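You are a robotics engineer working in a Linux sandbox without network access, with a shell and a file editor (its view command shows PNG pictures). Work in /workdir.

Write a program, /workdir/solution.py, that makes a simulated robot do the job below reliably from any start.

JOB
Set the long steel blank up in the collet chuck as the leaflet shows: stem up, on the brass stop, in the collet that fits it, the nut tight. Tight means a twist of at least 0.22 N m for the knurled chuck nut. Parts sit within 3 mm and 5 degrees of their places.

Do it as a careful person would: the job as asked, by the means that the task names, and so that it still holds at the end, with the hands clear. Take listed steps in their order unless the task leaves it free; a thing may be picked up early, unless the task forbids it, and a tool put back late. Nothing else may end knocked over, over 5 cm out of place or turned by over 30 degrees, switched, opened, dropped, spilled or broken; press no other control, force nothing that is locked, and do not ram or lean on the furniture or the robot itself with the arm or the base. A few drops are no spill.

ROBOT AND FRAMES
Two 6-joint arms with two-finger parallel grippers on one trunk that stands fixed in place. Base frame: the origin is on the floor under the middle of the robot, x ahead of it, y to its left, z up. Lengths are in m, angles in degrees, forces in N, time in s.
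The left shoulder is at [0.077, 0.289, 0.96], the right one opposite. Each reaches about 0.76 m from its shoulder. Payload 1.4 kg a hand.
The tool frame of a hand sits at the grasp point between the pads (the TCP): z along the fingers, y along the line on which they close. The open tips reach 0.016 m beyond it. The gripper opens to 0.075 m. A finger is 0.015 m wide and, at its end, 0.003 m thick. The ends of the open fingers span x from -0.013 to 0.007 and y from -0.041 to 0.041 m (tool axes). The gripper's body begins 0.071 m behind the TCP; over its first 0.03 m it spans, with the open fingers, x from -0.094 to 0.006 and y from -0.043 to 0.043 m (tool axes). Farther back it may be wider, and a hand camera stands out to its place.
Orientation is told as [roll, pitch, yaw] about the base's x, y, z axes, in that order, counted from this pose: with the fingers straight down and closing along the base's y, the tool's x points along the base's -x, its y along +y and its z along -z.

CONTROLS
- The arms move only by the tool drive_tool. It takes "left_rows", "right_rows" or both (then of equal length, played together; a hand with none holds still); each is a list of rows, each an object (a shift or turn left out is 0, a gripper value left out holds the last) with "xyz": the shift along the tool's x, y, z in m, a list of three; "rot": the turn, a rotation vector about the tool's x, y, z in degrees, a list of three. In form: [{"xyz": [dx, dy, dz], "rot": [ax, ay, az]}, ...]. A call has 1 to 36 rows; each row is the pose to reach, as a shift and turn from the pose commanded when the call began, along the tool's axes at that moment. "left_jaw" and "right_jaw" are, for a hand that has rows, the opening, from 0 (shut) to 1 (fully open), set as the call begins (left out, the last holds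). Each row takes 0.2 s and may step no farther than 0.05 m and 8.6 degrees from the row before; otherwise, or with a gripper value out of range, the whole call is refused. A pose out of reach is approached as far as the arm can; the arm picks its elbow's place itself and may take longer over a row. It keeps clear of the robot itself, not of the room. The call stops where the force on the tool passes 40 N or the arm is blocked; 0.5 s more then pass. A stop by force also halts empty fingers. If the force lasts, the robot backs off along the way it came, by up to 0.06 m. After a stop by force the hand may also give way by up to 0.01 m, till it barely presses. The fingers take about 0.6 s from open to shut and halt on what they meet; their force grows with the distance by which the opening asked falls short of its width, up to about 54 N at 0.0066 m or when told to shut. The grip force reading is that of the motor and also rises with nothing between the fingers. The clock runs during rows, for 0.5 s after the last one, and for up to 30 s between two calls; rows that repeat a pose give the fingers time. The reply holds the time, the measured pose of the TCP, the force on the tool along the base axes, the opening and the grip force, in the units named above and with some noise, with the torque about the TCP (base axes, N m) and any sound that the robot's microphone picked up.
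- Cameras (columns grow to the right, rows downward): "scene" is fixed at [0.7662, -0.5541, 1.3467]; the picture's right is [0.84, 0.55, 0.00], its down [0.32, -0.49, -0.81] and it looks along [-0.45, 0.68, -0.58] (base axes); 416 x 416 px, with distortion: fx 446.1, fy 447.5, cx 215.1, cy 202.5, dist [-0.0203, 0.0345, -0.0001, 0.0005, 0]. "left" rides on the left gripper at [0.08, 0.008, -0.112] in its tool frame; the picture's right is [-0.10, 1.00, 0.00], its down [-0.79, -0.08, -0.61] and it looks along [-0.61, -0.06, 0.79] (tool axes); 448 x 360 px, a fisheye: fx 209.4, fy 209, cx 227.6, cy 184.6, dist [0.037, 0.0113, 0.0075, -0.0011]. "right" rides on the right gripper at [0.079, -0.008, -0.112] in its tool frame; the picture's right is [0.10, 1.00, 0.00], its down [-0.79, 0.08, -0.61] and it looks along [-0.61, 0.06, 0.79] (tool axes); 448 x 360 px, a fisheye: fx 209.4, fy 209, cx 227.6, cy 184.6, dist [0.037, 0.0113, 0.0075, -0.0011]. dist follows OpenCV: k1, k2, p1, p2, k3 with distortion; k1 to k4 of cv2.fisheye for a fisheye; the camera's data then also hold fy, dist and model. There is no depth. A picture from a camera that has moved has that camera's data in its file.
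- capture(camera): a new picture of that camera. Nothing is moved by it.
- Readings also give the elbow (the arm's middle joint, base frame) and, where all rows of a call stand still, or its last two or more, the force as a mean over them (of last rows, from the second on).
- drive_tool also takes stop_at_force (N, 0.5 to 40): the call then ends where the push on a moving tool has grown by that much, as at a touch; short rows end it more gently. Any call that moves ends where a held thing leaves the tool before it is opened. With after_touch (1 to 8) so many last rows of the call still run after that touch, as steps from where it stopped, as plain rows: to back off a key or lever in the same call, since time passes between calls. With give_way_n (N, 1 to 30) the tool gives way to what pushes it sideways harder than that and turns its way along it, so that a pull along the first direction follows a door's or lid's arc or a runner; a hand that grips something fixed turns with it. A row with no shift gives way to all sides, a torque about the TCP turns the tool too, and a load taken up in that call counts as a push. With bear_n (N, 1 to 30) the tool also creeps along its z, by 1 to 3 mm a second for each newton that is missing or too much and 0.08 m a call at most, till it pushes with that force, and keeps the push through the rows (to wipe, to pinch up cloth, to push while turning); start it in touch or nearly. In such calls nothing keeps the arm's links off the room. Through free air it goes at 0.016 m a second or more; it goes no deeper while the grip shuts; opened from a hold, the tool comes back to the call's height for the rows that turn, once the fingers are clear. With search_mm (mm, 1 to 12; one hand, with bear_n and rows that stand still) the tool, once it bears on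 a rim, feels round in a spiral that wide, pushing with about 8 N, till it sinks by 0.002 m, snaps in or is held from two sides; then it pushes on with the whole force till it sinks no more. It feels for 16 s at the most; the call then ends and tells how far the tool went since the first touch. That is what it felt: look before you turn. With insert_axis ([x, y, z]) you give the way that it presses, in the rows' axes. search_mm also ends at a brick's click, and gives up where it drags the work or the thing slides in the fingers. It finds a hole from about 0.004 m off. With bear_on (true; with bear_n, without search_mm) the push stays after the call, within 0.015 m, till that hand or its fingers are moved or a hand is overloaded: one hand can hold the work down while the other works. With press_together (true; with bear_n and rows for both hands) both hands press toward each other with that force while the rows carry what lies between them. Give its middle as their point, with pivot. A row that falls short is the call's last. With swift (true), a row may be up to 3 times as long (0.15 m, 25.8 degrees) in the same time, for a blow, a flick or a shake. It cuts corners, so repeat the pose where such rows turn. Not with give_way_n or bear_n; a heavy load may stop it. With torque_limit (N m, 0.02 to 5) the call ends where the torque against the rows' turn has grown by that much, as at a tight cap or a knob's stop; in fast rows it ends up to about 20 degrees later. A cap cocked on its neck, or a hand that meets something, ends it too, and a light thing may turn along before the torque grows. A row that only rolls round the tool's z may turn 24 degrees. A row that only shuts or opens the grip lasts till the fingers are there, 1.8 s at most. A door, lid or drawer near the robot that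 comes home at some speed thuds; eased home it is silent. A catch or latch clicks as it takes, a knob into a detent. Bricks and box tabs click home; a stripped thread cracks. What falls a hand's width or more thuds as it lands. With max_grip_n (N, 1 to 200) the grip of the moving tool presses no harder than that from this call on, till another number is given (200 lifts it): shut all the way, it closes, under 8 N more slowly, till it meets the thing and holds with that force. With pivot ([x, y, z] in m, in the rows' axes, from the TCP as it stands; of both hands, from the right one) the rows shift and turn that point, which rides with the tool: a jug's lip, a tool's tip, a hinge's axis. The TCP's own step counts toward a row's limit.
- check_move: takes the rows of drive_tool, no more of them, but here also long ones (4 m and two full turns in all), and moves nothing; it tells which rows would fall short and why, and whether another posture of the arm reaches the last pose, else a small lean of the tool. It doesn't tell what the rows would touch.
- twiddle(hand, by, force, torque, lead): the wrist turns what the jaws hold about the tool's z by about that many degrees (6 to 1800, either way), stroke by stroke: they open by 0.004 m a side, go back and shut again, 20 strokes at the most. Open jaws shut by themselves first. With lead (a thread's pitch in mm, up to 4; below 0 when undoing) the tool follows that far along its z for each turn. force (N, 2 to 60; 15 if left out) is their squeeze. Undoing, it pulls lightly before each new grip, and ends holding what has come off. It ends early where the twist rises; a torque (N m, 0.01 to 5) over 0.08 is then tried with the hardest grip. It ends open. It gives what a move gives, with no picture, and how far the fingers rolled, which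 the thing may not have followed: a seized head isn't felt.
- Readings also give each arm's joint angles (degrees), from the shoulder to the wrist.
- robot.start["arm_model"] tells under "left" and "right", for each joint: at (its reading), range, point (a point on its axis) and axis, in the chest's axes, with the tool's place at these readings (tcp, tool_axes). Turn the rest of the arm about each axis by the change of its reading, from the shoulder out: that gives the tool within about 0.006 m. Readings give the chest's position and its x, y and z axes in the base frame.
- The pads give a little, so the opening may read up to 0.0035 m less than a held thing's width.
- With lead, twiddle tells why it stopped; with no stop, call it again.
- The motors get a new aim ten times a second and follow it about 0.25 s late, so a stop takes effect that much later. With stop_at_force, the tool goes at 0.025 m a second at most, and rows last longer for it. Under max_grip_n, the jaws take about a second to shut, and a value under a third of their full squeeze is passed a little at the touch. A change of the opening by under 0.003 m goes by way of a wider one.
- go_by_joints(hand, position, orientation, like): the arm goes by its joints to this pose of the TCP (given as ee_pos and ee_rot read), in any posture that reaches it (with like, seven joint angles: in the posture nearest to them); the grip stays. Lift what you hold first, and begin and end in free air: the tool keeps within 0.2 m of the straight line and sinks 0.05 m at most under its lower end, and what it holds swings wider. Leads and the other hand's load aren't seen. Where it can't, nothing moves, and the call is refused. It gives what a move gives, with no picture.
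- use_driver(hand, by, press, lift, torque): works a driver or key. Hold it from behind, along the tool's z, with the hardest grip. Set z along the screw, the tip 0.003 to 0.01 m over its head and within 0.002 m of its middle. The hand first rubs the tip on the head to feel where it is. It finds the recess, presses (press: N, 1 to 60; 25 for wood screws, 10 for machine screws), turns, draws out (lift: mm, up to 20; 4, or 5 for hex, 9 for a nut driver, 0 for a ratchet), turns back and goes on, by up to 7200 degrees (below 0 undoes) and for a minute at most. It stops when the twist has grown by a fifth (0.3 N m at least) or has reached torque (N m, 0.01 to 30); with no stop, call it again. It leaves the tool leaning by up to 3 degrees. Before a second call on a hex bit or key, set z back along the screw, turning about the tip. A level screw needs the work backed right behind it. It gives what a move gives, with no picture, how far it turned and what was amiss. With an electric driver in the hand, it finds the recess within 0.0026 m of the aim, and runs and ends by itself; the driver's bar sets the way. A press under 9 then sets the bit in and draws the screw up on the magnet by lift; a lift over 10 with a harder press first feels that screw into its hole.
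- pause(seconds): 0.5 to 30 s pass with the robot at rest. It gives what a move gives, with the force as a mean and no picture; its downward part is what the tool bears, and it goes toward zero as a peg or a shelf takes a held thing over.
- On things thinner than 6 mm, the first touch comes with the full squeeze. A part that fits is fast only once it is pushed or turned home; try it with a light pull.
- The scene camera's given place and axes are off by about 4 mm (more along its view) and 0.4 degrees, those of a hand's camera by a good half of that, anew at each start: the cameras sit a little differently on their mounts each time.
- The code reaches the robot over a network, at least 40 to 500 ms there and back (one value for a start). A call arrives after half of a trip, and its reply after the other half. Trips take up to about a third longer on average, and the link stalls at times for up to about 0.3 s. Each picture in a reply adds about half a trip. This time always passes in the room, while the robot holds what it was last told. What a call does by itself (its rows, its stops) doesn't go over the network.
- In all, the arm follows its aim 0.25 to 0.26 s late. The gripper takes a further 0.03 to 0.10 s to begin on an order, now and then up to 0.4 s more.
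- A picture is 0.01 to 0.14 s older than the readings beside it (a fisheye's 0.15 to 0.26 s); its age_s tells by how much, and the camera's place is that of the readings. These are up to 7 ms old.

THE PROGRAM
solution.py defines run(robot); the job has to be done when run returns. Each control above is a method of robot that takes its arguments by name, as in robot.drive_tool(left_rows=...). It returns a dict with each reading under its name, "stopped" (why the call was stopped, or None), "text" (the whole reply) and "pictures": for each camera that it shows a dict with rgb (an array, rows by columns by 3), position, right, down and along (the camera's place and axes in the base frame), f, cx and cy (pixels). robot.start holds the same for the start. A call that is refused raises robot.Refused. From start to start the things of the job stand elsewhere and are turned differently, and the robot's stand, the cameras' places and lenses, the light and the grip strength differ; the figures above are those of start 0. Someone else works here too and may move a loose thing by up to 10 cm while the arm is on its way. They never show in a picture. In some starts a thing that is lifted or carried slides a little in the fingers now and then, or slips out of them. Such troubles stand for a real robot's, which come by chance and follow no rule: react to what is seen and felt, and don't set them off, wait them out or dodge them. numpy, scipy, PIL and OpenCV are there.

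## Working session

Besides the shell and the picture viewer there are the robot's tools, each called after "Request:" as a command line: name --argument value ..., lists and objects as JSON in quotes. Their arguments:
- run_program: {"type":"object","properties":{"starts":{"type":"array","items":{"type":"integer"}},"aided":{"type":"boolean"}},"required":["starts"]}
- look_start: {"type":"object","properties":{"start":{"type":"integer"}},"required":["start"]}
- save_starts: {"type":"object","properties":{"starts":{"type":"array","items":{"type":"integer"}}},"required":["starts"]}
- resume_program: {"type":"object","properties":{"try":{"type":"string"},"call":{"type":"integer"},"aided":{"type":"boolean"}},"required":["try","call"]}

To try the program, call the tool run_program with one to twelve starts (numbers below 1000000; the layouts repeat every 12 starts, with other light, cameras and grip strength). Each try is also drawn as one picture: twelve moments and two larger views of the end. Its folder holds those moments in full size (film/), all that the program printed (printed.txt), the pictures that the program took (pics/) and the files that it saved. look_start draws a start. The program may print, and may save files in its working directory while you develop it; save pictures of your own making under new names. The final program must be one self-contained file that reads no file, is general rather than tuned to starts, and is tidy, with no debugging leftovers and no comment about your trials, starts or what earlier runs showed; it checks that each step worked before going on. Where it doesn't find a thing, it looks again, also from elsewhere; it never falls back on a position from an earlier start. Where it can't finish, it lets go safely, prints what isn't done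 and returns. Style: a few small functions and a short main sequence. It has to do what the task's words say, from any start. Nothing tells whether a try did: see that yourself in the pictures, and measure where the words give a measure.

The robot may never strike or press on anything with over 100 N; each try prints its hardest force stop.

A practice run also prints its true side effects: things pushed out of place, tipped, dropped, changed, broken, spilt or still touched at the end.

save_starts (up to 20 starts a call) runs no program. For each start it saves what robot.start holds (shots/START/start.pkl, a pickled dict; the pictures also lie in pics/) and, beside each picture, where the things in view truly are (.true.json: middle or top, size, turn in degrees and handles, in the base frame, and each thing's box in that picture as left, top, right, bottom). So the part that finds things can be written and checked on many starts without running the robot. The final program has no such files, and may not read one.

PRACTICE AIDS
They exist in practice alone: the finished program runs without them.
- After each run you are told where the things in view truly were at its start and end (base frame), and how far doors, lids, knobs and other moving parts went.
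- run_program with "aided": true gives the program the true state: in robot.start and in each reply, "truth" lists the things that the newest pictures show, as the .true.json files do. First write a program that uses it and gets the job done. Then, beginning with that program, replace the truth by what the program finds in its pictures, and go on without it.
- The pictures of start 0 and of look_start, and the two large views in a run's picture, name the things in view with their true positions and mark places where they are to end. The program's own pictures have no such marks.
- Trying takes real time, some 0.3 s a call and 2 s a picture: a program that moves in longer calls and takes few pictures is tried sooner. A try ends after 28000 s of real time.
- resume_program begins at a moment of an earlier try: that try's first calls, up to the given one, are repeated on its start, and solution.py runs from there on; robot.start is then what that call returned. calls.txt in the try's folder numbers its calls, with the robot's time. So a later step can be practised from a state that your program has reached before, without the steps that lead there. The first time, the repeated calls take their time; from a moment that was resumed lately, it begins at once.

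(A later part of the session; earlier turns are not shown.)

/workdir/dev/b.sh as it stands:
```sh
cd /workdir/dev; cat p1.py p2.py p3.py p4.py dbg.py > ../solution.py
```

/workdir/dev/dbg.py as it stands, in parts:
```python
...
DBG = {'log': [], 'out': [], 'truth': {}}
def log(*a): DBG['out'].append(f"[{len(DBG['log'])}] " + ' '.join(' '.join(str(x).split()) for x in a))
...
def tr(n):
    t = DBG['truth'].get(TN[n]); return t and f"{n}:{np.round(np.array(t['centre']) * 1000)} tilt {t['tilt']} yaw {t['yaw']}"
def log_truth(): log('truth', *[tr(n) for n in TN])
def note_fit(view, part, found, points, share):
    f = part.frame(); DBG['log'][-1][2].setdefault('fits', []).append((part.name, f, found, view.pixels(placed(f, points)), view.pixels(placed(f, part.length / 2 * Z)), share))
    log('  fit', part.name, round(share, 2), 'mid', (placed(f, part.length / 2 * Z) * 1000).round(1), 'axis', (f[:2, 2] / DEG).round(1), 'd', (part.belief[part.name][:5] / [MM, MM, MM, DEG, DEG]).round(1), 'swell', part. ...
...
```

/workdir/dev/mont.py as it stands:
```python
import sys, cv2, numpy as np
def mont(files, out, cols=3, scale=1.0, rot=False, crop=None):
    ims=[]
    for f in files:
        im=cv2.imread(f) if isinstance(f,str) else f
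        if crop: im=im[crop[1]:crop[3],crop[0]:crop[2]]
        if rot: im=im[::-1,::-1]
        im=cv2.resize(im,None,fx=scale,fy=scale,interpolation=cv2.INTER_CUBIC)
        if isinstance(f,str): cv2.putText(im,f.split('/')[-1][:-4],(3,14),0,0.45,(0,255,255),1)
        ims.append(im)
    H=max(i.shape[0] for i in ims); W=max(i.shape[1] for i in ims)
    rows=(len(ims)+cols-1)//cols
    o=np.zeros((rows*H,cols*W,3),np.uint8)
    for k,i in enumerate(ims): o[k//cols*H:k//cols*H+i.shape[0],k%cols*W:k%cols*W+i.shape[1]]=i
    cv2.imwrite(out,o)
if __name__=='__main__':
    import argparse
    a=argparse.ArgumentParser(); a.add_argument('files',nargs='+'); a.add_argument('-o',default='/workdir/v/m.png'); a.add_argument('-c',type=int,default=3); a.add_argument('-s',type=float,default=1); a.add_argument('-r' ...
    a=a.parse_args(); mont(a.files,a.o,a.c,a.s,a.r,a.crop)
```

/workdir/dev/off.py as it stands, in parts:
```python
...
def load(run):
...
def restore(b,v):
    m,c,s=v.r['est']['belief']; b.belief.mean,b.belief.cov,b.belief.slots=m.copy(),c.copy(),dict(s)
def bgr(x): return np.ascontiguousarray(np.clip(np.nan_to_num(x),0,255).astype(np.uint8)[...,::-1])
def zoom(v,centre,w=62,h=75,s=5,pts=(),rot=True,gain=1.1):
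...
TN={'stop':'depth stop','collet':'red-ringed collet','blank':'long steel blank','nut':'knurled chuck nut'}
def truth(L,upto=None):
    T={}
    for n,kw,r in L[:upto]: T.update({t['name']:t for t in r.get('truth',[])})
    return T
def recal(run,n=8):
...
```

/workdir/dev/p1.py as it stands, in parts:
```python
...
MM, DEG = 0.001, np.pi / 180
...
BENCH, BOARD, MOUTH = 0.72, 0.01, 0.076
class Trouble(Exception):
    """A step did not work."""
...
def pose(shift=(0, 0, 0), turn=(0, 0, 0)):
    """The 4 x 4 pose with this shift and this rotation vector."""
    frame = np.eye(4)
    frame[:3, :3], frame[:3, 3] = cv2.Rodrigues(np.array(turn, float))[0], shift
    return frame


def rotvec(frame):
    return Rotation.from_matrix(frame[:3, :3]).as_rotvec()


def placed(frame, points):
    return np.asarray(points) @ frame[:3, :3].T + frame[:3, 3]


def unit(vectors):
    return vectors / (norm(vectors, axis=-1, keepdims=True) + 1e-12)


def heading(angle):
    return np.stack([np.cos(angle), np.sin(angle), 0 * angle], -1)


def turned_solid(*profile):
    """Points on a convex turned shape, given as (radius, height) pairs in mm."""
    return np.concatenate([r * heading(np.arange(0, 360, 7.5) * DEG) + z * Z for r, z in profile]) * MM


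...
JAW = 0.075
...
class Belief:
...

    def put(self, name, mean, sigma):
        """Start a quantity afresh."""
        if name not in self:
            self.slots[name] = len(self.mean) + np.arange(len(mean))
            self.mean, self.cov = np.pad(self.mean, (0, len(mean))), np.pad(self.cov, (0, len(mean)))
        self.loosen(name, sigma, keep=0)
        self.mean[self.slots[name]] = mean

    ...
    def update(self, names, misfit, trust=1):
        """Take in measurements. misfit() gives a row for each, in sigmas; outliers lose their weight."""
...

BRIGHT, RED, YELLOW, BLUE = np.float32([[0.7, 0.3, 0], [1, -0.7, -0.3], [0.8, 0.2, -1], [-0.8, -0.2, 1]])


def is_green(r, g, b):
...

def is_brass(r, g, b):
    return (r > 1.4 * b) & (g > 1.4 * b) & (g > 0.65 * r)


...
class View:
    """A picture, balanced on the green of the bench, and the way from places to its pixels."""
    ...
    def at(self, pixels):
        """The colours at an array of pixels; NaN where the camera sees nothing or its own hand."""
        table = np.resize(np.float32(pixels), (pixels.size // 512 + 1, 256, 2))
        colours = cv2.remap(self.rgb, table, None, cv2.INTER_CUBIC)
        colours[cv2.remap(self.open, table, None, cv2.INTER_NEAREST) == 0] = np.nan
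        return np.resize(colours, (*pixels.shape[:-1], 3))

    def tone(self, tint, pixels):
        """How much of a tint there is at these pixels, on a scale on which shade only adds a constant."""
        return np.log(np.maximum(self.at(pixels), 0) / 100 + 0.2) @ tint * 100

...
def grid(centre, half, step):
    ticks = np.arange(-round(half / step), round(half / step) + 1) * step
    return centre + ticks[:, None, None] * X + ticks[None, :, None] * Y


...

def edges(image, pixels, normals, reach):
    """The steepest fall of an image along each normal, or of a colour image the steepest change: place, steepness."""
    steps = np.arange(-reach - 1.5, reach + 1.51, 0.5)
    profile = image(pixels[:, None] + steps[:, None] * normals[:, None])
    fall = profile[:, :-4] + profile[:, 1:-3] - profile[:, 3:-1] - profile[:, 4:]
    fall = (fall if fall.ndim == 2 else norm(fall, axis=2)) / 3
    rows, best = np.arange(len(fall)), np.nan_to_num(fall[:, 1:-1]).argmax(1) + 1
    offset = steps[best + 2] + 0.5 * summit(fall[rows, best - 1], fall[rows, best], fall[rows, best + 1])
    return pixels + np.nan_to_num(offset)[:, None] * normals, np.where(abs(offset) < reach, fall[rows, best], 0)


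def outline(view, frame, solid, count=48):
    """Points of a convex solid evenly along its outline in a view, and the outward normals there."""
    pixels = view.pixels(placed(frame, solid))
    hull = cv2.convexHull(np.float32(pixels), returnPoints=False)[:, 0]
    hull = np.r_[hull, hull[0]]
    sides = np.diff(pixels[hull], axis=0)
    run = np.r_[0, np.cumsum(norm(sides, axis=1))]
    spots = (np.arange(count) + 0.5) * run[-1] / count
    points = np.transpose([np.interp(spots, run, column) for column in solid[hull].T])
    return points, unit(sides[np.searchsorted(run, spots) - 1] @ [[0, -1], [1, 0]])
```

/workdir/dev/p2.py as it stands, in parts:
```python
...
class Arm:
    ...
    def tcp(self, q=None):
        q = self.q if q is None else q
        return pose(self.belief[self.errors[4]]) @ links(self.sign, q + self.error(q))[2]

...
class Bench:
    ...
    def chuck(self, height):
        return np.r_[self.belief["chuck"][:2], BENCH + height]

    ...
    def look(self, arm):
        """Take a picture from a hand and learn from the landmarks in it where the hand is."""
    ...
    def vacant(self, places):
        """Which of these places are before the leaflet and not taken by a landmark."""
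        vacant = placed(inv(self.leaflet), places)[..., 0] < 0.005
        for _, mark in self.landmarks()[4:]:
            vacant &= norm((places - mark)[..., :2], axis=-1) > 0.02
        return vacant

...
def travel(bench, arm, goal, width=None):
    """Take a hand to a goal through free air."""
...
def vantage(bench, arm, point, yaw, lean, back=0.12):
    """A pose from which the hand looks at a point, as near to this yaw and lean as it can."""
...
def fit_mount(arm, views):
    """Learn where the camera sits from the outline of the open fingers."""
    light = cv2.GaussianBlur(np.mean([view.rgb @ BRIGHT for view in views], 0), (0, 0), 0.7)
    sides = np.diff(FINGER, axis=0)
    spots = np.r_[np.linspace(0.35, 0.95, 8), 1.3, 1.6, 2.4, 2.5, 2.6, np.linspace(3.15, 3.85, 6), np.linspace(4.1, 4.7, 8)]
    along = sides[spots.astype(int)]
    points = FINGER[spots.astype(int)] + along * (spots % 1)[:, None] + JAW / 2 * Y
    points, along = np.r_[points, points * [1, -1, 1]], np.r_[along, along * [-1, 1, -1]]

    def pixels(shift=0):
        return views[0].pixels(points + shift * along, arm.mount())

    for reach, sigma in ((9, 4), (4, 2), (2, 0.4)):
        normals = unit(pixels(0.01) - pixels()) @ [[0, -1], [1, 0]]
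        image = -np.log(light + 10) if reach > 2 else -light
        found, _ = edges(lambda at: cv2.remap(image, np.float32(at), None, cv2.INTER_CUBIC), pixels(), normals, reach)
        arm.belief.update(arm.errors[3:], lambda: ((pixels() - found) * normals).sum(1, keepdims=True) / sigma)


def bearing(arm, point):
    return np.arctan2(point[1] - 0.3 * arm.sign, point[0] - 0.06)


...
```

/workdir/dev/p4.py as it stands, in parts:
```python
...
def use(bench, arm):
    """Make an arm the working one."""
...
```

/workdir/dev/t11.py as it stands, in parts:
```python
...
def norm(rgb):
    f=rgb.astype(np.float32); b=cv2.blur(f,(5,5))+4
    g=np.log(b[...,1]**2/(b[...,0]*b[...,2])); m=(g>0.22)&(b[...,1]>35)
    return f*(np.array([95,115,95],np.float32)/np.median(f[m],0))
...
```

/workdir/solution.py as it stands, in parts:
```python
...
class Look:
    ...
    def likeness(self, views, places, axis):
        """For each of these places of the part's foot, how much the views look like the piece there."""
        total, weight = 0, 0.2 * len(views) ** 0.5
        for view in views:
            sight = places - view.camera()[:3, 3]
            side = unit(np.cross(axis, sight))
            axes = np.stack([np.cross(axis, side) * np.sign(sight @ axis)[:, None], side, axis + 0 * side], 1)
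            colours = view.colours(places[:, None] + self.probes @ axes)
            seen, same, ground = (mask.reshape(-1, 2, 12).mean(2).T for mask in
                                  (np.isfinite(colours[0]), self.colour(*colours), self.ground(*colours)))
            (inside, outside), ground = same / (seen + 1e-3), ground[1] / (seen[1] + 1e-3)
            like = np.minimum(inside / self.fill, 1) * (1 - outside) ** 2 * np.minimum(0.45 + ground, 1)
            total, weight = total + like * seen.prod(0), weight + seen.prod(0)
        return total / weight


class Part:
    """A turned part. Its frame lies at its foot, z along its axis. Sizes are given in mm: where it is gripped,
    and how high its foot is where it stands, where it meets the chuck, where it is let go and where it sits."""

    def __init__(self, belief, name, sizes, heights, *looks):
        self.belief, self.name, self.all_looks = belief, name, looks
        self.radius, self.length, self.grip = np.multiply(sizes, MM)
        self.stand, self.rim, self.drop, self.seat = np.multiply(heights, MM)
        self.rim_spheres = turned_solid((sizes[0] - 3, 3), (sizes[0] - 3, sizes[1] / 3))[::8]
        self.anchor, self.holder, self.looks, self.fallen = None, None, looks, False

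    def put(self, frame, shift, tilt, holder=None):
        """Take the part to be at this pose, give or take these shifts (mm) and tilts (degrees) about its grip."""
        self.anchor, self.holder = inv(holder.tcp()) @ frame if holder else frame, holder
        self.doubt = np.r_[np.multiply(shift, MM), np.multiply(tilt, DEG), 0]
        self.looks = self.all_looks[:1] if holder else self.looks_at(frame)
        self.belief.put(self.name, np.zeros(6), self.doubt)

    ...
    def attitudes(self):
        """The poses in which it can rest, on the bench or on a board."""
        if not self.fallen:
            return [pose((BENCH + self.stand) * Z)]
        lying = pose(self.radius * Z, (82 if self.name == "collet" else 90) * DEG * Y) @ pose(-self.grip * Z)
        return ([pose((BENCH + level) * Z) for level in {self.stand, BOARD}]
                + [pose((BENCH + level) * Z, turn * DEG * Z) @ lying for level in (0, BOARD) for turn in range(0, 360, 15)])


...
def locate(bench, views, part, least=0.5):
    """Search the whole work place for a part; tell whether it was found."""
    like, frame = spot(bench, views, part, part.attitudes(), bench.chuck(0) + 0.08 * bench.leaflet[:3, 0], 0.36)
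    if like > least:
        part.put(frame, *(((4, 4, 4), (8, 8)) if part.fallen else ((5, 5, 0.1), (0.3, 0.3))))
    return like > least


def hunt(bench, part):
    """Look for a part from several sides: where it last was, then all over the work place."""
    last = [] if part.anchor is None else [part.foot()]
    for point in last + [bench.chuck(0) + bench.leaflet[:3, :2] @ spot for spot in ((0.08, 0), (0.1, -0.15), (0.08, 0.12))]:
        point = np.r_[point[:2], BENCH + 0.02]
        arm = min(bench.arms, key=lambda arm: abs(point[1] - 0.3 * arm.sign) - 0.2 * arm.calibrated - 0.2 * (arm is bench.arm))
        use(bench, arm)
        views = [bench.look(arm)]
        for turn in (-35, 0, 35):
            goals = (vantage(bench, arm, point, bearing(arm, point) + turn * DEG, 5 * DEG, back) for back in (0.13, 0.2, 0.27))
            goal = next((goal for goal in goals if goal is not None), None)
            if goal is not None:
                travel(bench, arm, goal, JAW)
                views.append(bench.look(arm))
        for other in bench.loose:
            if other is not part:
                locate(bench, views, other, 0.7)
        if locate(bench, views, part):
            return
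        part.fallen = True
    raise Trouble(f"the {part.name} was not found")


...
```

View /workdir/v/m.png

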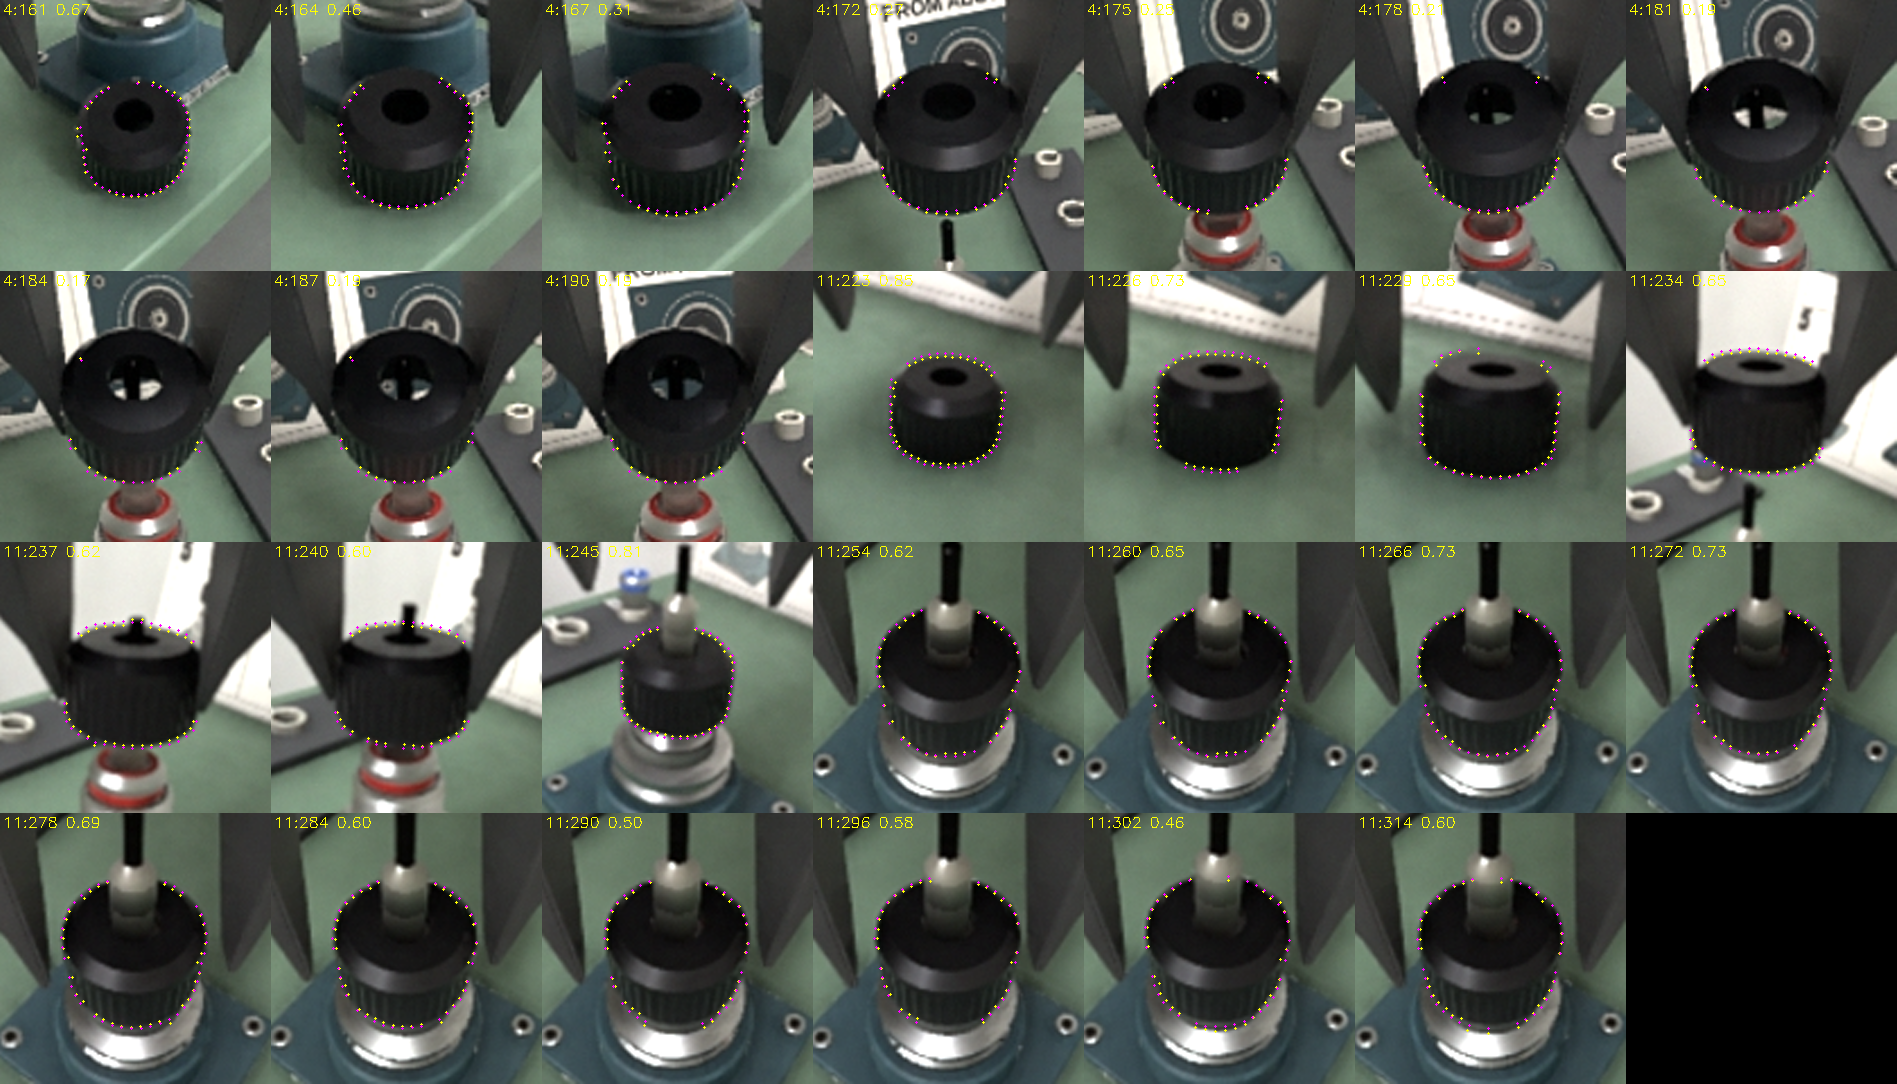

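```bash
cd /workdir && cp dev/p3.py dev/p3_old.py && cp dev/p4.py dev/p4_old.py && python - <<'E'
p=open('dev/p1.py').read()
p=p[:p.index('\n\ndef outline(')]
p=p.replace("BRIGHT, RED, YELLOW, BLUE = np.float32([[0.7, 0.3, 0], [1, -0.7, -0.3], [0.8, 0.2, -1], [-0.8, -0.2, 1]])\n",
"BRIGHT, RED, YELLOW, BLUE = np.float32([[0.7, 0.3, 0], [1, -0.7, -0.3], [0.8, 0.2, -1], [-0.8, -0.2, 1]])\nANY_TINT = np.transpose([BRIGHT, RED])\n")
p=p.replace("def edges(image, pixels, normals, reach):","def steepest(image, pixels, normals, reach):")
p=p.replace('''    def put(self, name, mean, sigma):''','''    def spread(self, name):
        return self.cov[np.ix_(self.slots[name], self.slots[name])]

    def put(self, name, mean, sigma):''')
open('dev/p1.py','w').write(p)
p=open('dev/p2.py').read()
p=p.replace("found, _ = edges(","found, _ = steepest(")
open('dev/p2.py','w').write(p)
E
cat > dev/p3.py <<'E'


# ---------------------------------------------------------------- the parts

class Patch:
    """A turned piece of a part: its colour, the share of it that has this colour, and what it is seen on."""

    def __init__(self, colour, fill, ground, radius, low, high):
        self.colour, self.fill, self.ground, self.middle = colour, fill, ground, (low + high) / 2 * MM * Z
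        circle = heading(np.arange(12) * 30 * DEG)
        heights = np.interp(circle[:, :1], [-0.7, 0.7], [low, high]) * Z
        self.probes = np.r_[0.7 * radius * circle + 0.85 * heights + 0.15 * heights.mean(0),
                            (radius + 5) * circle + heights + 3 * circle[:, :1] * Z] * MM

    def likeness(self, views, places, axis):
        """For each of these places of the part's foot, how much the views look like the piece there."""
        total, weight = 0, 0.2 * len(views) ** 0.5
        for view in views:
            sight = places - view.camera()[:3, 3]
            side = unit(np.cross(axis, sight))
            axes = np.stack([np.cross(axis, side) * np.sign(sight @ axis)[:, None], side, axis + 0 * side], 1)
            colours = view.colours(places[:, None] + self.probes @ axes)
            seen, same, ground = (mask.reshape(-1, 2, 12).mean(2).T for mask in
                                  (np.isfinite(colours[0]), self.colour(*colours), self.ground(*colours)))
            (inside, outside), ground = same / (seen + 1e-3), ground[1] / (seen[1] + 1e-3)
            like = np.minimum(inside / self.fill, 1) * (1 - outside) ** 2 * np.minimum(0.45 + ground, 1)
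            total, weight = total + like * seen.prod(0), weight + seen.prod(0)
        return total / weight


class Outline:
    """The outline of a convex turned piece of a part, at which a tint falls off."""

    def __init__(self, tint, *profile):
        self.tint, self.solid = tint, turned_solid(*profile)

    def marks(self, view, frame):
        """Points of the part along the outline in a view, and the outward normals in the picture."""
        pixels = view.pixels(placed(frame, self.solid))
        hull = cv2.convexHull(np.float32(pixels), returnPoints=False)[:, 0]
        hull = np.r_[hull, hull[0]]
        sides = np.diff(pixels[hull], axis=0)
        run = np.r_[0, np.cumsum(norm(sides, axis=1))]
        spots = np.arange(0.01, run[-1], 2.5)
        points = np.transpose([np.interp(spots, run, column) for column in self.solid[hull].T])
        return points, unit(sides[np.searchsorted(run, spots) - 1] @ [[0, -1], [1, 0]])

    def contrast(self, view, pixels, normals):
        fall = view.tone(self.tint, pixels - normals) - view.tone(self.tint, pixels + normals)
        return np.clip(np.nan_to_num(fall if fall.ndim == 2 else norm(fall, axis=2)) / 25, -0.3, 1 / self.tint.ndim)


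class Band(Outline):
    """A painted band round a part; its two edges show where it faces the camera."""

    def marks(self, view, frame):
        first, second = self.solid.reshape(2, -1, 3)
        face = unit(np.cross(np.cross(Z, first), second - first))
        shown = (face * unit(placed(inv(frame), view.camera()[:3, 3]) - first)).sum(1) > 0.3
        points, across = np.r_[first[shown], second[shown]], np.r_[second[shown], first[shown]]
        here, onward, beyond = (view.pixels(placed(frame, at)) for at in (points, points + np.cross(Z, points) / 99, across))
        normals = unit(onward - here) @ [[0, -1], [1, 0]]
        return points, normals * np.sign(((here - beyond) * normals).sum(1, keepdims=True))


class Part:
    """A turned part. Its frame lies at its foot, z along its axis. Sizes are given in mm: where it is gripped,
    and how high its foot is where it stands, where it meets the chuck, where it is let go and where it sits."""

    def __init__(self, belief, name, sizes, heights, patch, outlines, body=None, sleeve=None):
        self.belief, self.name, self.patch, self.outlines, self.body, self.sleeve = belief, name, patch, outlines, body, sleeve
        self.radius, self.length, self.grip = np.multiply(sizes, MM)
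        self.stand, self.rim, self.drop, self.seat = np.multiply(heights, MM)
        self.rim_spheres = turned_solid((sizes[0] - 3, 3), (sizes[0] - 3, sizes[1] / 3))[::8]
        self.anchor, self.holder, self.fallen = None, None, False

    def put(self, frame, shift, tilt, holder=None):
        """Take the part to be at this pose, give or take these shifts (mm) and tilts (degrees) about its grip."""
        self.anchor, self.holder = inv(holder.tcp()) @ frame if holder else frame, holder
        self.belief.put(self.name, np.zeros(6), np.r_[np.multiply(shift, MM), np.multiply(tilt, DEG), 1e-6])

    def conform(self, shift, tilt):
        """If the part is where it was put, within these margins, hold it to that; tell whether it is."""
        sigma, off = np.r_[np.multiply(shift, MM), np.multiply(tilt, DEG), 1], self.belief[self.name]
        doubt = self.belief.spread(self.name) + np.diag(sigma ** 2 + np.repeat([0.7 * MM, 1.5 * DEG], 3) ** 2)
        log('  conform', self.name, round(off @ inv(doubt) @ off, 1), (off[:5] / [MM, MM, MM, DEG, DEG]).round(1))
        if off @ inv(doubt) @ off > 16:
            return False
        self.belief.update([self.name], lambda: (self.belief[self.name] / sigma)[:, None] / 10, trust=10)
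        return True

    def frame(self):
        frame = self.anchor @ pose(self.grip * Z) @ pose(*self.belief[self.name].reshape(2, 3)) @ pose(-self.grip * Z)
        return self.holder.tcp() @ frame if self.holder else frame

    def foot(self):
        return self.frame()[:3, 3]

    def looks(self, frame):
        """The patches and the outlines that the part shows at a pose."""
        if frame[2, 2] < 0.7:
            return [self.patch] + [self.body] * bool(self.body), self.outlines
        if self.sleeve and not self.holder and abs(frame[2, 3] - BENCH - self.stand) < 0.007:
            return [self.patch, self.sleeve[0]], self.outlines + self.sleeve[1:]
        return [self.patch], self.outlines

    def posts(self):
        frame = self.frame()
        spine = placed(frame, np.linspace(0, self.length * Z, 6)[0 if frame[2, 2] < 0.9 else 5:])
        return [(x, y, self.radius, z + self.radius * norm(frame[:2, 2])) for x, y, z in spine]

    def attitudes(self):
        """The poses in which it can rest, on the bench or on a board."""
        if not self.fallen:
            return [pose((BENCH + self.stand) * Z)]
        lying = pose(self.radius * Z, (82 if self.name == "collet" else 90) * DEG * Y) @ pose(-self.grip * Z)
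        return ([pose((BENCH + level) * Z) for level in (0, BOARD)]
                + [pose((BENCH + level) * Z, turn * DEG * Z) @ lying for level in (0, BOARD) for turn in range(0, 360, 15)])


def make_parts(belief):
    return [Part(belief, "stop", (8.3, 30, 23), (0, 76, 64, 20), Patch(is_brass, 0.9, is_green, 8, 0, 30),
                 [Outline(YELLOW, (6.5, 0), (8, 1.5), (8, 28.5), (6.5, 30))]),
            Part(belief, "collet", (13, 36, 31), (0, 76, 56, 50), Patch(is_red, 0.35, is_green, 12.8, 26, 36),
                 [Band(RED, (10.2, 36), (7.5, 36)), Band(RED, (12.3, 26), (12.8, 29.5)),
                  Outline(ANY_TINT, (8.5, 0), (13, 31.5), (10.2, 36))], body=Patch(is_steel, 0.6, is_green, 10, 0, 22)),
            Part(belief, "blank", (6, 85, 55), (10, 86, 52, 50), Patch(is_black, 0.3, lambda r, g, b: g > 55, 2.1, 65, 85),
                 [Outline(-BRIGHT, (2.1, 65), (2.1, 85)), Outline(ANY_TINT, (5, 0), (6, 1), (6, 60), (2.1, 65))],
                 body=Patch(is_steel, 0.6, is_green, 6, 0, 60),
                 sleeve=[Patch(is_white, 0.55, is_grey, 9.5, 0, 15), Outline(BRIGHT, (9.5, 0), (9.5, 15))]),
            Part(belief, "nut", (21, 26, 16), (0, 93, 70, 68), Patch(is_black, 0.85, is_green, 21, 0, 26),
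                 [Outline(-BRIGHT, (21, 0), (21, 21.5), (17, 26)), Outline(ANY_TINT, (7, 26))])]


def spot(bench, views, part, step=2 * MM):
    """Search views of the work place for a part: (likeness, frame)."""
    centre, best, hits = bench.chuck(0) + 0.08 * bench.leaflet[:3, 0], (0, None), {}
    for attitude in part.attitudes():
        middle = placed(attitude, part.patch.middle)
        level = round(middle[2], 3)
        if level not in hits:
            places = grid(np.r_[centre[:2], middle[2]], 0.36, step)
            votes = sum(cv2.dilate(np.uint8(part.patch.colour(*colours)), np.ones((11, 11))) - 0.5 * np.isfinite(colours[0])
                        for colours in (view.colours(places) for view in views))
            hits[level] = places[(votes > 0) & bench.vacant(places)]
        feet, patches = hits[level] + attitude[:3, 3] - middle, part.looks(attitude)[0]
        if len(feet):
            like = np.prod([patch.likeness(views, feet, attitude[:3, 2]) for patch in patches], 0) ** (1 / len(patches))
            peak = (norm(feet - feet[like.argmax()], axis=1) < 0.007) & (like >= 0.9 * like.max())
            if like.max() > best[0]:
                best = like.max(), pose(feet[peak].mean(0), rotvec(attitude))
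    log('spot', part.name, round(best[0], 2), *([] if best[1] is None else [best[1][:3, 3].round(4) * 1000, best[1][:3, 2]]), tr(part.name))
    return best


GUESSES = np.random.default_rng(0).normal(size=(1000, 6))


def snap(view, part, outlines):
    """The likely change of a part's pose at which its outlines meet the most contrast in a view."""
    frame, camera, best = part.frame(), view.camera(), np.zeros((1, 6))
    marks = [outline.marks(view, frame) for outline in outlines]
    root = np.linalg.cholesky(part.belief.spread(part.name) + np.diag([1, 1, 1, 0, 0, 0]) * MM ** 2)
    for spread in (1.2, 0.4, 0.15):
        guesses = np.r_[best, np.resize(best, GUESSES.shape) + spread * GUESSES]
        shift, turn = np.split((guesses @ root.T)[:, None], 2, axis=2)
        score = -0.005 * (guesses ** 2).sum(1) * sum(len(points) for points, _ in marks)
        for outline, (points, normals) in zip(outlines, marks):
            moved = placed(frame, points + shift + np.cross(turn, points - part.grip * Z))
            score += outline.contrast(view, view.pixels(moved, camera), normals).sum(1)
        best = guesses[np.argsort(-score)[:5]]
    return root @ best[0]


def fit(bench, view, part):
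    """Fit a part's outlines to a view; tell what share of them was found there."""
    belief, outlines, fresh = bench.belief, part.looks(part.frame())[1], view is bench.views[-1]
    belief.put("swell", np.zeros(3), 0.4)
    belief.put("drift", np.zeros(2), 0.1 if fresh else 1)
    prior = belief.mean.copy(), belief.cov
    belief.mean[belief.slots[part.name]] += snap(view, part, outlines)
    for reach in (2.5, 2):
        rows = []
        for n, outline in enumerate(outlines):
            points, normals = outline.marks(view, part.frame())
            pixels = view.pixels(placed(part.frame(), points))
            found, steep = steepest(lambda at: view.tone(outline.tint, at), pixels, normals, reach)
            rows.append(np.c_[points, normals, found, np.full(len(found), n), steep][np.isfinite(view.at(pixels)[:, 0])])
        rows = np.concatenate(rows)
        points, normals, found, which, _ = np.split(rows[rows[:, -1] > 6], [3, 5, 7, 8], axis=1)
        belief.mean, belief.cov = prior[0].copy(), prior[1]
        if len(points) < 12:
            return 0

        def misfit():
            miss = (view.pixels(placed(part.frame(), points)) + belief["drift"] - found) * normals
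            return (miss.sum(1, keepdims=True) + belief["swell"][which.astype(int)]) / 0.3

        belief.update(view.arm.errors * fresh + [part.name, "swell", "drift"], misfit, trust=0.3)
    share = (abs(misfit()) < 2.5).sum() / len(rows)
    note_fit(view, part, found, points, share, misfit(), which)
    if share < 0.3:
        belief.mean, belief.cov = prior
    return share


def locate(bench, views, part, least=0.45):
    """Search the whole work place for a part; tell whether it was found."""
    like, frame = spot(bench, views, part)
    if like < least:
        return False
    part.put(frame, (4, 4, 4), (8, 8))
    shares = [fit(bench, view, part) for view in sorted(views, key=lambda view: norm((view.camera() - frame)[:3, 3]))]
    lying = frame[2, 2] < 0.7
    shift, tilt = ((0.3, 4, 4), (6, 1)) if lying else ((4, 4, 0.1), (0.3, 0.3))
    part.put(part.frame(), *((shift, tilt) if part.conform(shift, tilt) else ((4, 4, 3), (4, 4))))
    log('locate', part.name, np.round(shares, 2))
    return True


def hunt(bench, part):
    """Look for a part from several sides: where it last was, then all over the work place."""
    last = [] if part.anchor is None else [part.foot()]
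    for point in last + [bench.chuck(0) + bench.leaflet[:3, :2] @ spot for spot in ((0.08, 0), (0.1, -0.15), (0.08, 0.12))]:
        point = np.r_[point[:2], BENCH + 0.02]
        arm = min(bench.arms, key=lambda arm: abs(point[1] - 0.3 * arm.sign) - 0.2 * arm.calibrated - 0.2 * (arm is bench.arm))
        use(bench, arm)
        views = [bench.look(arm)]
        for turn in (-35, 0, 35):
            goals = (vantage(bench, arm, point, bearing(arm, point) + turn * DEG, 5 * DEG, back) for back in (0.13, 0.2, 0.27))
            goal = next((goal for goal in goals if goal is not None), None)
            if goal is not None:
                travel(bench, arm, goal, JAW)
                views.append(bench.look(arm))
        for other in bench.loose:
            if other is not part:
                locate(bench, views, other, 0.7)
        if locate(bench, views, part):
            return
        part.fallen = True
    raise Trouble(f"the {part.name} was not found")
E
python - <<'E'
p=open('/workdir/dev/p3.py').read()
p=p.replace('''    part.put(part.frame(), *((shift, tilt) if part.conform(shift, tilt) else ((4, 4, 3), (4, 4))))
''','''    if not part.conform(np.square(shift), np.square(tilt)):
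        shift, tilt = (4, 4, 3), (4, 4)
    part.put(part.frame(), shift, tilt)
''')
open('/workdir/dev/p3.py','w').write(p)
p=open('/workdir/dev/p1.py').read()
p=p.replace('''def is_brass(''','''def is_steel(r, g, b):
    return (r > 75) & (g < 1.08 * r) & (b > 0.8 * r)


def is_brass(''')
open('/workdir/dev/p1.py','w').write(p)
p=open('/workdir/dev/dbg.py').read()
p=p.replace("def note_fit(view, part, found, points, share):\n","def note_fit(view, part, found, points, share, miss, which):\n    DBG['last'] = (found, points, miss, which)\n")
open('/workdir/dev/dbg.py','w').write(p)
E
cat > dev/t19.py <<'E'
from off import *
import time
from multiprocessing import Pool
def f(run):
    b,V,L=recal(run); S.DBG['out']=[]; t=time.time(); b.arm=b.arms[0]; S.DBG['truth']=truth(L,25)
    for part in b.loose: locate(b,b.views,part)
    o=[l[4:].strip() for l in S.DBG['out'] if 'conform' in l or 'locate' in l]
    return run+' %.1f\n'%(time.time()-t)+'\n'.join(a[8:]+' '+c.split(' ',2)[2] for a,c in zip(o[::2],o[1::2]))
with Pool(4) as p: print('\n'.join(p.map(f,sys.argv[1:])))
E
nproc; sh dev/b.sh; python dev/t19.py 016_start{0,3,4,5,8,11}
```

```text
2
016_start0 16.2
stop 0.1 [-0.9 -0.5 0.3 0.2 -0.3] [0.83 0.77 0.82 0. 0.86 0. 0.63 1. ]
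collet 0.3 [ 2.2 -2. 0.4 -0.4 -0.5] [0.88 0. 0.71 0.85 0.84 0.86 0. 0.84]
blank 1.2 [-4.5 1.6 -0.2 -1.4 -0.9] [0.59 0.58 0.58 0. 0.57 0.41 0.55 0. ]
nut 4.4 [ 4.8 -2.7 -2.7 -0.7 -0.3] [0.96 0.94 0.9 0.93 0.98 0.95 0.92 0.94]
016_start3 11.8
stop 0.3 [-0.8 0.4 -1. -0.1 -1.7] [0. 1. 0. 0. 0.67 0. 0. 0. ]
collet 0.6 [ 0.2 -0.8 -0.7 -0.5 -0.4] [0.9 0. 0.7 0. 0.81 0.84 0.81 0.83]
blank 1.9 [-1.4 0.9 2.1 -0.8 -1.2] [0.58 0.55 0.55 0. 0.55 0. 0.62 0. ]
nut 3.3 [ 4. 0.4 -2.4 -0.6 -1.1] [0.89 0.89 0.88 0.93 0.88 1. 0.94 0. ]
016_start4 12.9
stop 1.3 [ 0.2 -1.1 -1.8 -0.8 0.2] [0.96 0.96 0.8 0.92 0.88 0.91 0.96 0.52]
collet 1.5 [-0.4 0.1 -0.2 -0.6 1.7] [0.87 0.89 0.82 0.92 0.88 0.89 0.86 0.9 ]
blank 0.6 [-1.6 2.1 -0.4 0.3 1.2] [0.61 0.63 0.38 0.47 0.41 0. 0. 0.3 ]
nut 102.6 [ -3.5 0.5 3.6 -9.4 -12.3] [0. 0.9 0.84 0.74 0.82 0.97 0.97 0.91]
016_start5 14.6
stop 6.7 [-3. 0.9 0.2 -3.3 -4. ] [0.89 0.81 0.83 0.83 0.78 0.86 0.64 0. ]
collet 0.6 [ 1.1 0.7 0.2 -0.6 -1.1] [0. 0. 0.79 0.74 0.64 0.72 0.7 0.69]
blank 3.7 [-1.7 0.8 -0.8 -2.8 -0.2] [0.49 0.54 0.49 0. 0.49 0. 0.53 0. ]
nut 12.5 [ 4. -0.1 -4.4 -0.5 -1.9] [0.81 0.89 0.96 0.95 1. 0.8 0.93 0.78]
016_start8 5.6
stop 2.5 [-0.2 -0. -2.5 0.2 -0.7] [0. 0. 0.83 0. 0.86 0.77 0.79 0.71]
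collet 73.6 [ -1.2 -2.6 -6.4 -0.8 -14. ] [0.49 0.17 0.45 0.39 0.14 0.28 0.38 0.44]
blank 2.3 [-3. 0.5 -0.7 -2.2 -0. ] [0.51 0.58 0.43 0.58 0. 0. 0.61 0. ]
nut 8.0 [ 7.1 3. -4.5 -1.2 -0.4] [0. 0. 0.87 0.93 0.93 0.98 0.89 0.93]
016_start11 6.5
stop 0.8 [-0.2 0.3 -0.3 -0.1 1.5] [0.87 0.73 0.83 0.86 0.81 0.72 0.78 0.71]
collet 4.5 [ 1.4 0.3 -2. -1.1 1.2] [0.82 0.81 0.74 0.9 0.56 0.87 0.84 0. ]
blank 1.3 [-0. -0. -1.6 -0.5 0.7] [0.56 0.68 0. 0.66 0.62 0. 0.44 0.69]
nut 11.0 [ 6.4 -3.7 -4.8 -0.4 1.3] [0.93 0.96 0.98 0.91 0.93 0.84 0.98 0.98]
```

```bash
cd /workdir && cat > dev/dims1.py <<'E'
# collect (view, part frame) pairs of standing parts
from off import *
from multiprocessing import Pool
def f(run):
    b,V,L=recal(run); b.arm=b.arms[0]; S.DBG['truth']=T0=truth(L,31); out=[]
    for part in b.loose: 
        fr=spot(b,b.views,part)[1]; part.put(fr,(5,5,.1),(.2,.2))
        for v in b.views: fit(b,v,part)
    F={p.name:p.frame() for p in b.loose}; c0=b.chuck(0)
    for v in V:
        if v.i<=31 or 'est' not in v.r or v.name!='left': continue
        T=truth(L,v.i); v.q=v.r['est']['q']
        for part in b.loose:
            t=T[TN[part.name]]
            if norm(np.subtract(t['centre'],T0[TN[part.name]]['centre']))>.0005 or t['tilt']>0: continue
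            restore(b,v); fr=pose(b.chuck(0)-c0)@F[part.name]
            d=norm((v.camera()-fr)[:3,3])
            if d>.27: continue
            part.put(fr,(2,2,1),(.2,.2)); s=fit(b,v,part)
            if s>.4 and len(S.DBG['last'][0])>25: out.append(dict(run=run,i=v.i,name=part.name,frame=part.frame(),base=fr,cam=v.camera(),lens={k:x for k,x in v.lens.items() if k!='rgb'},rgb=v.rgb.astype(np.float16),open=v.open,d=d,share=s))
    return out
with Pool(2) as p: D=sum(p.map(f,sys.argv[1:]),[])
pickle.dump(D,open('/tmp/dims.pkl','wb'))
for n in TN: print(n,sum(d['name']==n for d in D))
E
time python dev/dims1.py 016_start{0,1,2,3,4,7,8,9,11} 014_start6
```

```text
multiprocessing.pool.RemoteTraceback: 
"""
Traceback (most recent call last):
  File "/workdir/dev/dims1.py", line 19, in f
    part.put(fr,(2,2,1),(.2,.2)); s=fit(b,v,part)
                                    ~~~^^^^^^^^^^
  File "/workdir/solution.py", line 856, in fit
    belief.put("swell", np.zeros(3), 0.4)
    ~~~~~~~~~~^^^^^^^^^^^^^^^^^^^^^^^^^^^
  File "/workdir/solution.py", line 116, in put
    self.mean[self.slots[name]] = mean
    ~~~~~~~~~^^^^^^^^^^^^^^^^^^
ValueError: shape mismatch: value array of shape (3,) could not be broadcast to indexing result of shape (2,)
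"""

The above exception was the direct cause of the following exception:

Traceback (most recent call last):
  File "/workdir/dev/dims1.py", line 22, in <module>
    with Pool(2) as p: D=sum(p.map(f,sys.argv[1:]),[])
                             ~~~~~^^^^^^^^^^^^^^^^
ValueError: shape mismatch: value array of shape (3,) could not be broadcast to indexing result of shape (2,)

real	0m20.921s
user	0m37.626s
sys	0m1.257s
```

```bash
cd /workdir && python - <<'E'
p=open('dev/off.py').read()
p=p.replace("m.copy(),c.copy(),dict(s)\n","m.copy(),c.copy(),{k:x for k,x in s.items() if k!='swell'}\n")
open('dev/off.py','w').write(p)
E
export OMP_NUM_THREADS=1 OPENBLAS_NUM_THREADS=1; time python dev/dims1.py 016_start{0,1,2,3,4,7,8,9,11} 014_start6 2>&1 | tail -5
cat > dev/dims2.py <<'E'
from off import *
from scipy.optimize import least_squares
D=pickle.load(open('/tmp/dims.pkl','rb'))
M={'stop':(lambda p:[Outline(YELLOW,(p[0]-p[1],0),(p[0],p[1]),(p[0],p[2]-p[3]),(p[0]-p[3],p[2]))],[8,1.5,30,1.5]),
 'collet':(lambda p:[Band(RED,(p[0],p[2]),(p[1],p[2])),Band(RED,(p[3],p[4]),(p[3]+.14*(p[5]-p[4]),p[5])),Outline(ANY_TINT,(p[6],0),(p[7],p[8]),(p[0],p[2]))],[10.2,7.5,36,12.3,26,29.5,8.5,13,31.5]),
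 'blank':(lambda p:[Outline(-BRIGHT,(p[0],p[1]),(p[0],p[2])),Outline(ANY_TINT,(p[3],15),(p[3],p[4]),(p[0],p[1])),Outline(BRIGHT,(p[5],0),(p[5],p[6]))],[2.1,65,85,6,60,9.5,15]),
 'nut':(lambda p:[Outline(-BRIGHT,(p[0]-p[5],0),(p[0],p[5]),(p[0],p[1]),(p[2],p[3])),Outline(ANY_TINT,(p[4],p[3]))],[21,21.5,17,26,7,.5])}
name=sys.argv[1]; off=float(sys.argv[2]); model,p0=M[name]; p0=np.array(p0,float); D=[d for d in D if d['name']==name]
runs=sorted({d['run'] for d in D}); E=[]
for r in runs: E+=sorted([d for d in D if d['run']==r],key=lambda d:d['d'])[:12:2]
D=E
def mk(d):
    v=View.__new__(View); v.lens=d['lens']; v.arm=None; v.given=d['cam']; v.rgb=np.float32(d['rgb']); v.open=d['open']; return v
for d in D: d['v']=mk(d); d['drift']=d['v'].pixels(d['frame'][:3,3]+.02*Z)-d['v'].pixels(d['base'][:3,3]+.02*Z)
p=p0.copy(); xy=np.zeros((len(runs),2)); n=len(p); K=len(model(p))
for it in range(4):
    A=[];B=[];W=[];N=n+len(runs)*(2+K)+2*len(D); O=model(p); Os=[model(p+.01*e) for e in np.eye(n)]
    for j,d in enumerate(D):
        v=d['v']; r=runs.index(d['run']); fr=pose(np.r_[xy[r],0])@d['base']
        for k,o in enumerate(O):
            pts,nr=o.marks(v,fr)
            if not len(pts): continue
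            px=v.pixels(placed(fr,pts))
            f,st=steepest(lambda at:np.log(np.maximum(v.at(at),0)/100+off)@o.tint*100*(off+.8),px+d['drift'],nr,2); ok=st>5
            J=np.zeros((len(pts),N))
            # each mark as a mix of its two nearest collinear solid points
            if isinstance(o,Band): ix=norm(pts[:,None]-o.solid,axis=2).argmin(1); mv=lambda o2:o2.solid[ix]
            else:
                P=v.pixels(placed(fr,o.solid)); h=cv2.convexHull(np.float32(P),returnPoints=False)[:,0]; h=np.r_[h,h[0]]; run=np.r_[0,np.cumsum(norm(np.diff(P[h],axis=0),axis=1))]; sp=np.arange(.01,run[-1],2.5)
                mv=lambda o2:np.transpose([np.interp(sp,run,c) for c in o2.solid[h].T])
            for a in range(n): J[:,a]=((v.pixels(placed(fr,mv(Os[a][k])))-px)*nr).sum(1)/.01
            for a in range(2): J[:,n+r*(2+K)+a]=((v.pixels(placed(fr,pts)+1e-5*np.eye(3)[a])-px)*nr).sum(1)/.01
            J[:,n+r*(2+K)+2+k]=1; J[:,N-2*len(D)+2*j:][:,:2]=nr
            A.append(J[ok]); B.append(((f-px)*nr).sum(1)[ok]); W+= [k]*ok.sum()
    A=np.concatenate(A);B=np.concatenate(B);W=np.array(W)
    pri=np.r_[np.full(n,1/2),np.tile(np.r_[.1,.1,np.full(K,1/.4)],len(runs)),np.full(2*len(D),1/.7)]**2; w=np.ones(len(B))
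    for _ in range(8):
        H=(A*w[:,None]).T@A*(.1/.09)+np.diag(pri); x=np.linalg.solve(H,(A*w[:,None]).T@B*(.1/.09)+pri*np.r_[p0-p,np.zeros(N-n)]); res=A@x-B; w=1/(1+(res/.5)**2)
    p+=x[:n]; R=x[n:n+len(runs)*(2+K)].reshape(-1,2+K); xy+=R[:,:2]*MM
    for j,d in enumerate(D): d['drift']=x[N-2*len(D)+2*j:][:2]
print(name,off,len(D),p.round(2),'+-',np.sqrt(np.diag(inv(H))[:n]).round(2),'\n   swell',R[:,2:].mean(0),R[:,2:].std(0),'mad',np.array([np.median(abs(res[W==k]))*1.48 for k in range(K)]),'drift',x[N-2*len(D):].std().round(2))
E
for n in stop collet blank nut; do for o in 0.2 5; do python dev/dims2.py $n $o; done; done
```

```text
stop 38
collet 82
blank 52
nut 44
stop 0.2 21 [ 7.33  1.53 30.31  1.56] +- [0.11 0.75 0.44 0.5 ] 
   swell [-0.04] [0.1] mad [0.3] drift 0.21
stop 5.0 21 [ 7.58  1.23 30.02  1.48] +- [0.11 0.79 0.48 0.53] 
   swell [-0.03] [0.13] mad [0.28] drift 0.19
collet 0.2 33 [ 9.85  7.92 35.79 12.18 25.91 28.71  8.25 12.69 28.94] +- [0.07 0.07 0.12 0.14 0.25 0.24 0.11 0.08 0.27] 
   swell [0.52 0.35 0.21] [0.23 0.14 0.17] mad [0.36 0.27 0.41] drift 0.38
collet 5.0 33 [ 9.88  7.91 35.64 12.3  26.02 29.21  8.1  12.46 28.22] +- [0.06 0.07 0.12 0.14 0.25 0.24 0.11 0.08 0.3 ] 
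   swell [0.6  0.42 0.37] [0.12 0.08 0.12] mad [0.19 0.22 0.39] drift 0.36
blank 0.2 24 [ 1.91 66.68 83.55  5.75 61.75 11.08 14.5 ] +- [0.1  0.16 0.18 0.09 0.21 0.11 0.15] 
   swell [-0.08  0.19 -0.04] [0.16 0.19 0.09] mad [0.47 0.4  0.38] drift 0.91
blank 5.0 24 [ 2.22 66.54 83.61  5.77 61.68 10.98 14.58] +- [0.1  0.15 0.17 0.08 0.21 0.11 0.15] 
   swell [-0.07  0.19 -0.05] [0.13 0.14 0.09] mad [0.4  0.36 0.4 ] drift 0.93
nut 0.2 19 [20.75 19.81 16.38 24.92  6.94  0.17] +- [0.17 0.49 0.37 0.42 0.18 0.56] 
   swell [-0.05 -0.01] [0.1  0.14] mad [0.25 0.28] drift 0.24
nut 5.0 19 [20.91 19.76 16.47 24.99  7.1   0.11] +- [0.17 0.49 0.36 0.42 0.18 0.56] 
   swell [-0.03  0.01] [0.08 0.11] mad [0.23 0.23] drift 0.24
real	0m46.928s
user	1m19.907s
sys	0m3.026s
```

```bash
cd /workdir && export OMP_NUM_THREADS=1 OPENBLAS_NUM_THREADS=1; python - <<'E'
p=open('dev/dims2.py').read()
p=p.replace("Outline(BRIGHT,(p[5],0),(p[5],p[6]))],[2.1,65,85,6,60,9.5,15])","Outline(BRIGHT,(p[5],p[7]),(p[5],p[6]))],[2.2,67,85,5.9,62,11,15,0])")
p=p.replace("'drift',x[N-2*len(D):].std().round(2)","'drift',x[N-2*len(D):].reshape(-1,2).std(0),x[N-2*len(D):].reshape(-1,2).mean(0)")
p+="\nif len(sys.argv)>3: print([(d['run'][9:],d['i'],*d['drift'].round(1).tolist()) for d in D])\n"
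open('dev/dims2.py','w').write(p)
E
python dev/dims2.py blank 2 v; python - <<'E'
import json,glob
for t in json.load(open(glob.glob('/workdir/shots/0/**/*scene*.true.json',recursive=True)[0])) if 0 else []: pass
f=glob.glob('/workdir/shots/0/**/*.true.json',recursive=True); j=json.load(open(f[0])); j=j if isinstance(j,list) else list(j.values())[0]
print([(t['name'],t.get('size')) for t in j])
E
```

```text
blank 2.0 24 [ 2.15 66.98 83.82  5.8  61.92 10.77 15.64  1.95] +- [0.09 0.14 0.17 0.08 0.21 0.12 0.14 0.14] 
   swell [-0.11  0.03  0.09] [0.09 0.07 0.11] mad [0.37 0.41 0.35] drift [1.37 1.01] [-0.05 -0.07]
[('6', 109, -0.7, -0.1), ('6', 115, -0.6, 0.1), ('0', 43, -4.2, 0.9), ('0', 46, 3.7, -0.3), ('0', 49, -1.1, 2.4), ('0', 37, 1.3, -0.7), ('1', 92, 0.0, -0.0), ('1', 85, -0.0, 0.1), ('2', 73, -0.0, 0.0), ('4', 126, 0.3, 0.1), ('4', 129, -0.6, 1.5), ('4', 135, 0.1, 0.7), ('4', 107, -0.1, 0.9), ('4', 104, -0.4, 0.5), ('4', 98, 0.2, -0.6), ('8', 60, 0.9, -1.9), ('8', 83, -0.0, -2.0), ('8', 65, 1.6, 1.0), ('8', 80, 0.4, -1.8), ('8', 109, -2.0, -0.9), ('8', 106, -1.2, -0.7), ('9', 43, 0.3, -0.3), ('9', 46, 0.5, -0.5), ('9', 34, 0.3, -0.2)]Traceback (most recent call last):
  File "<stdin>", line 4, in <module>
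TypeError: 'float' object is not iterable
```

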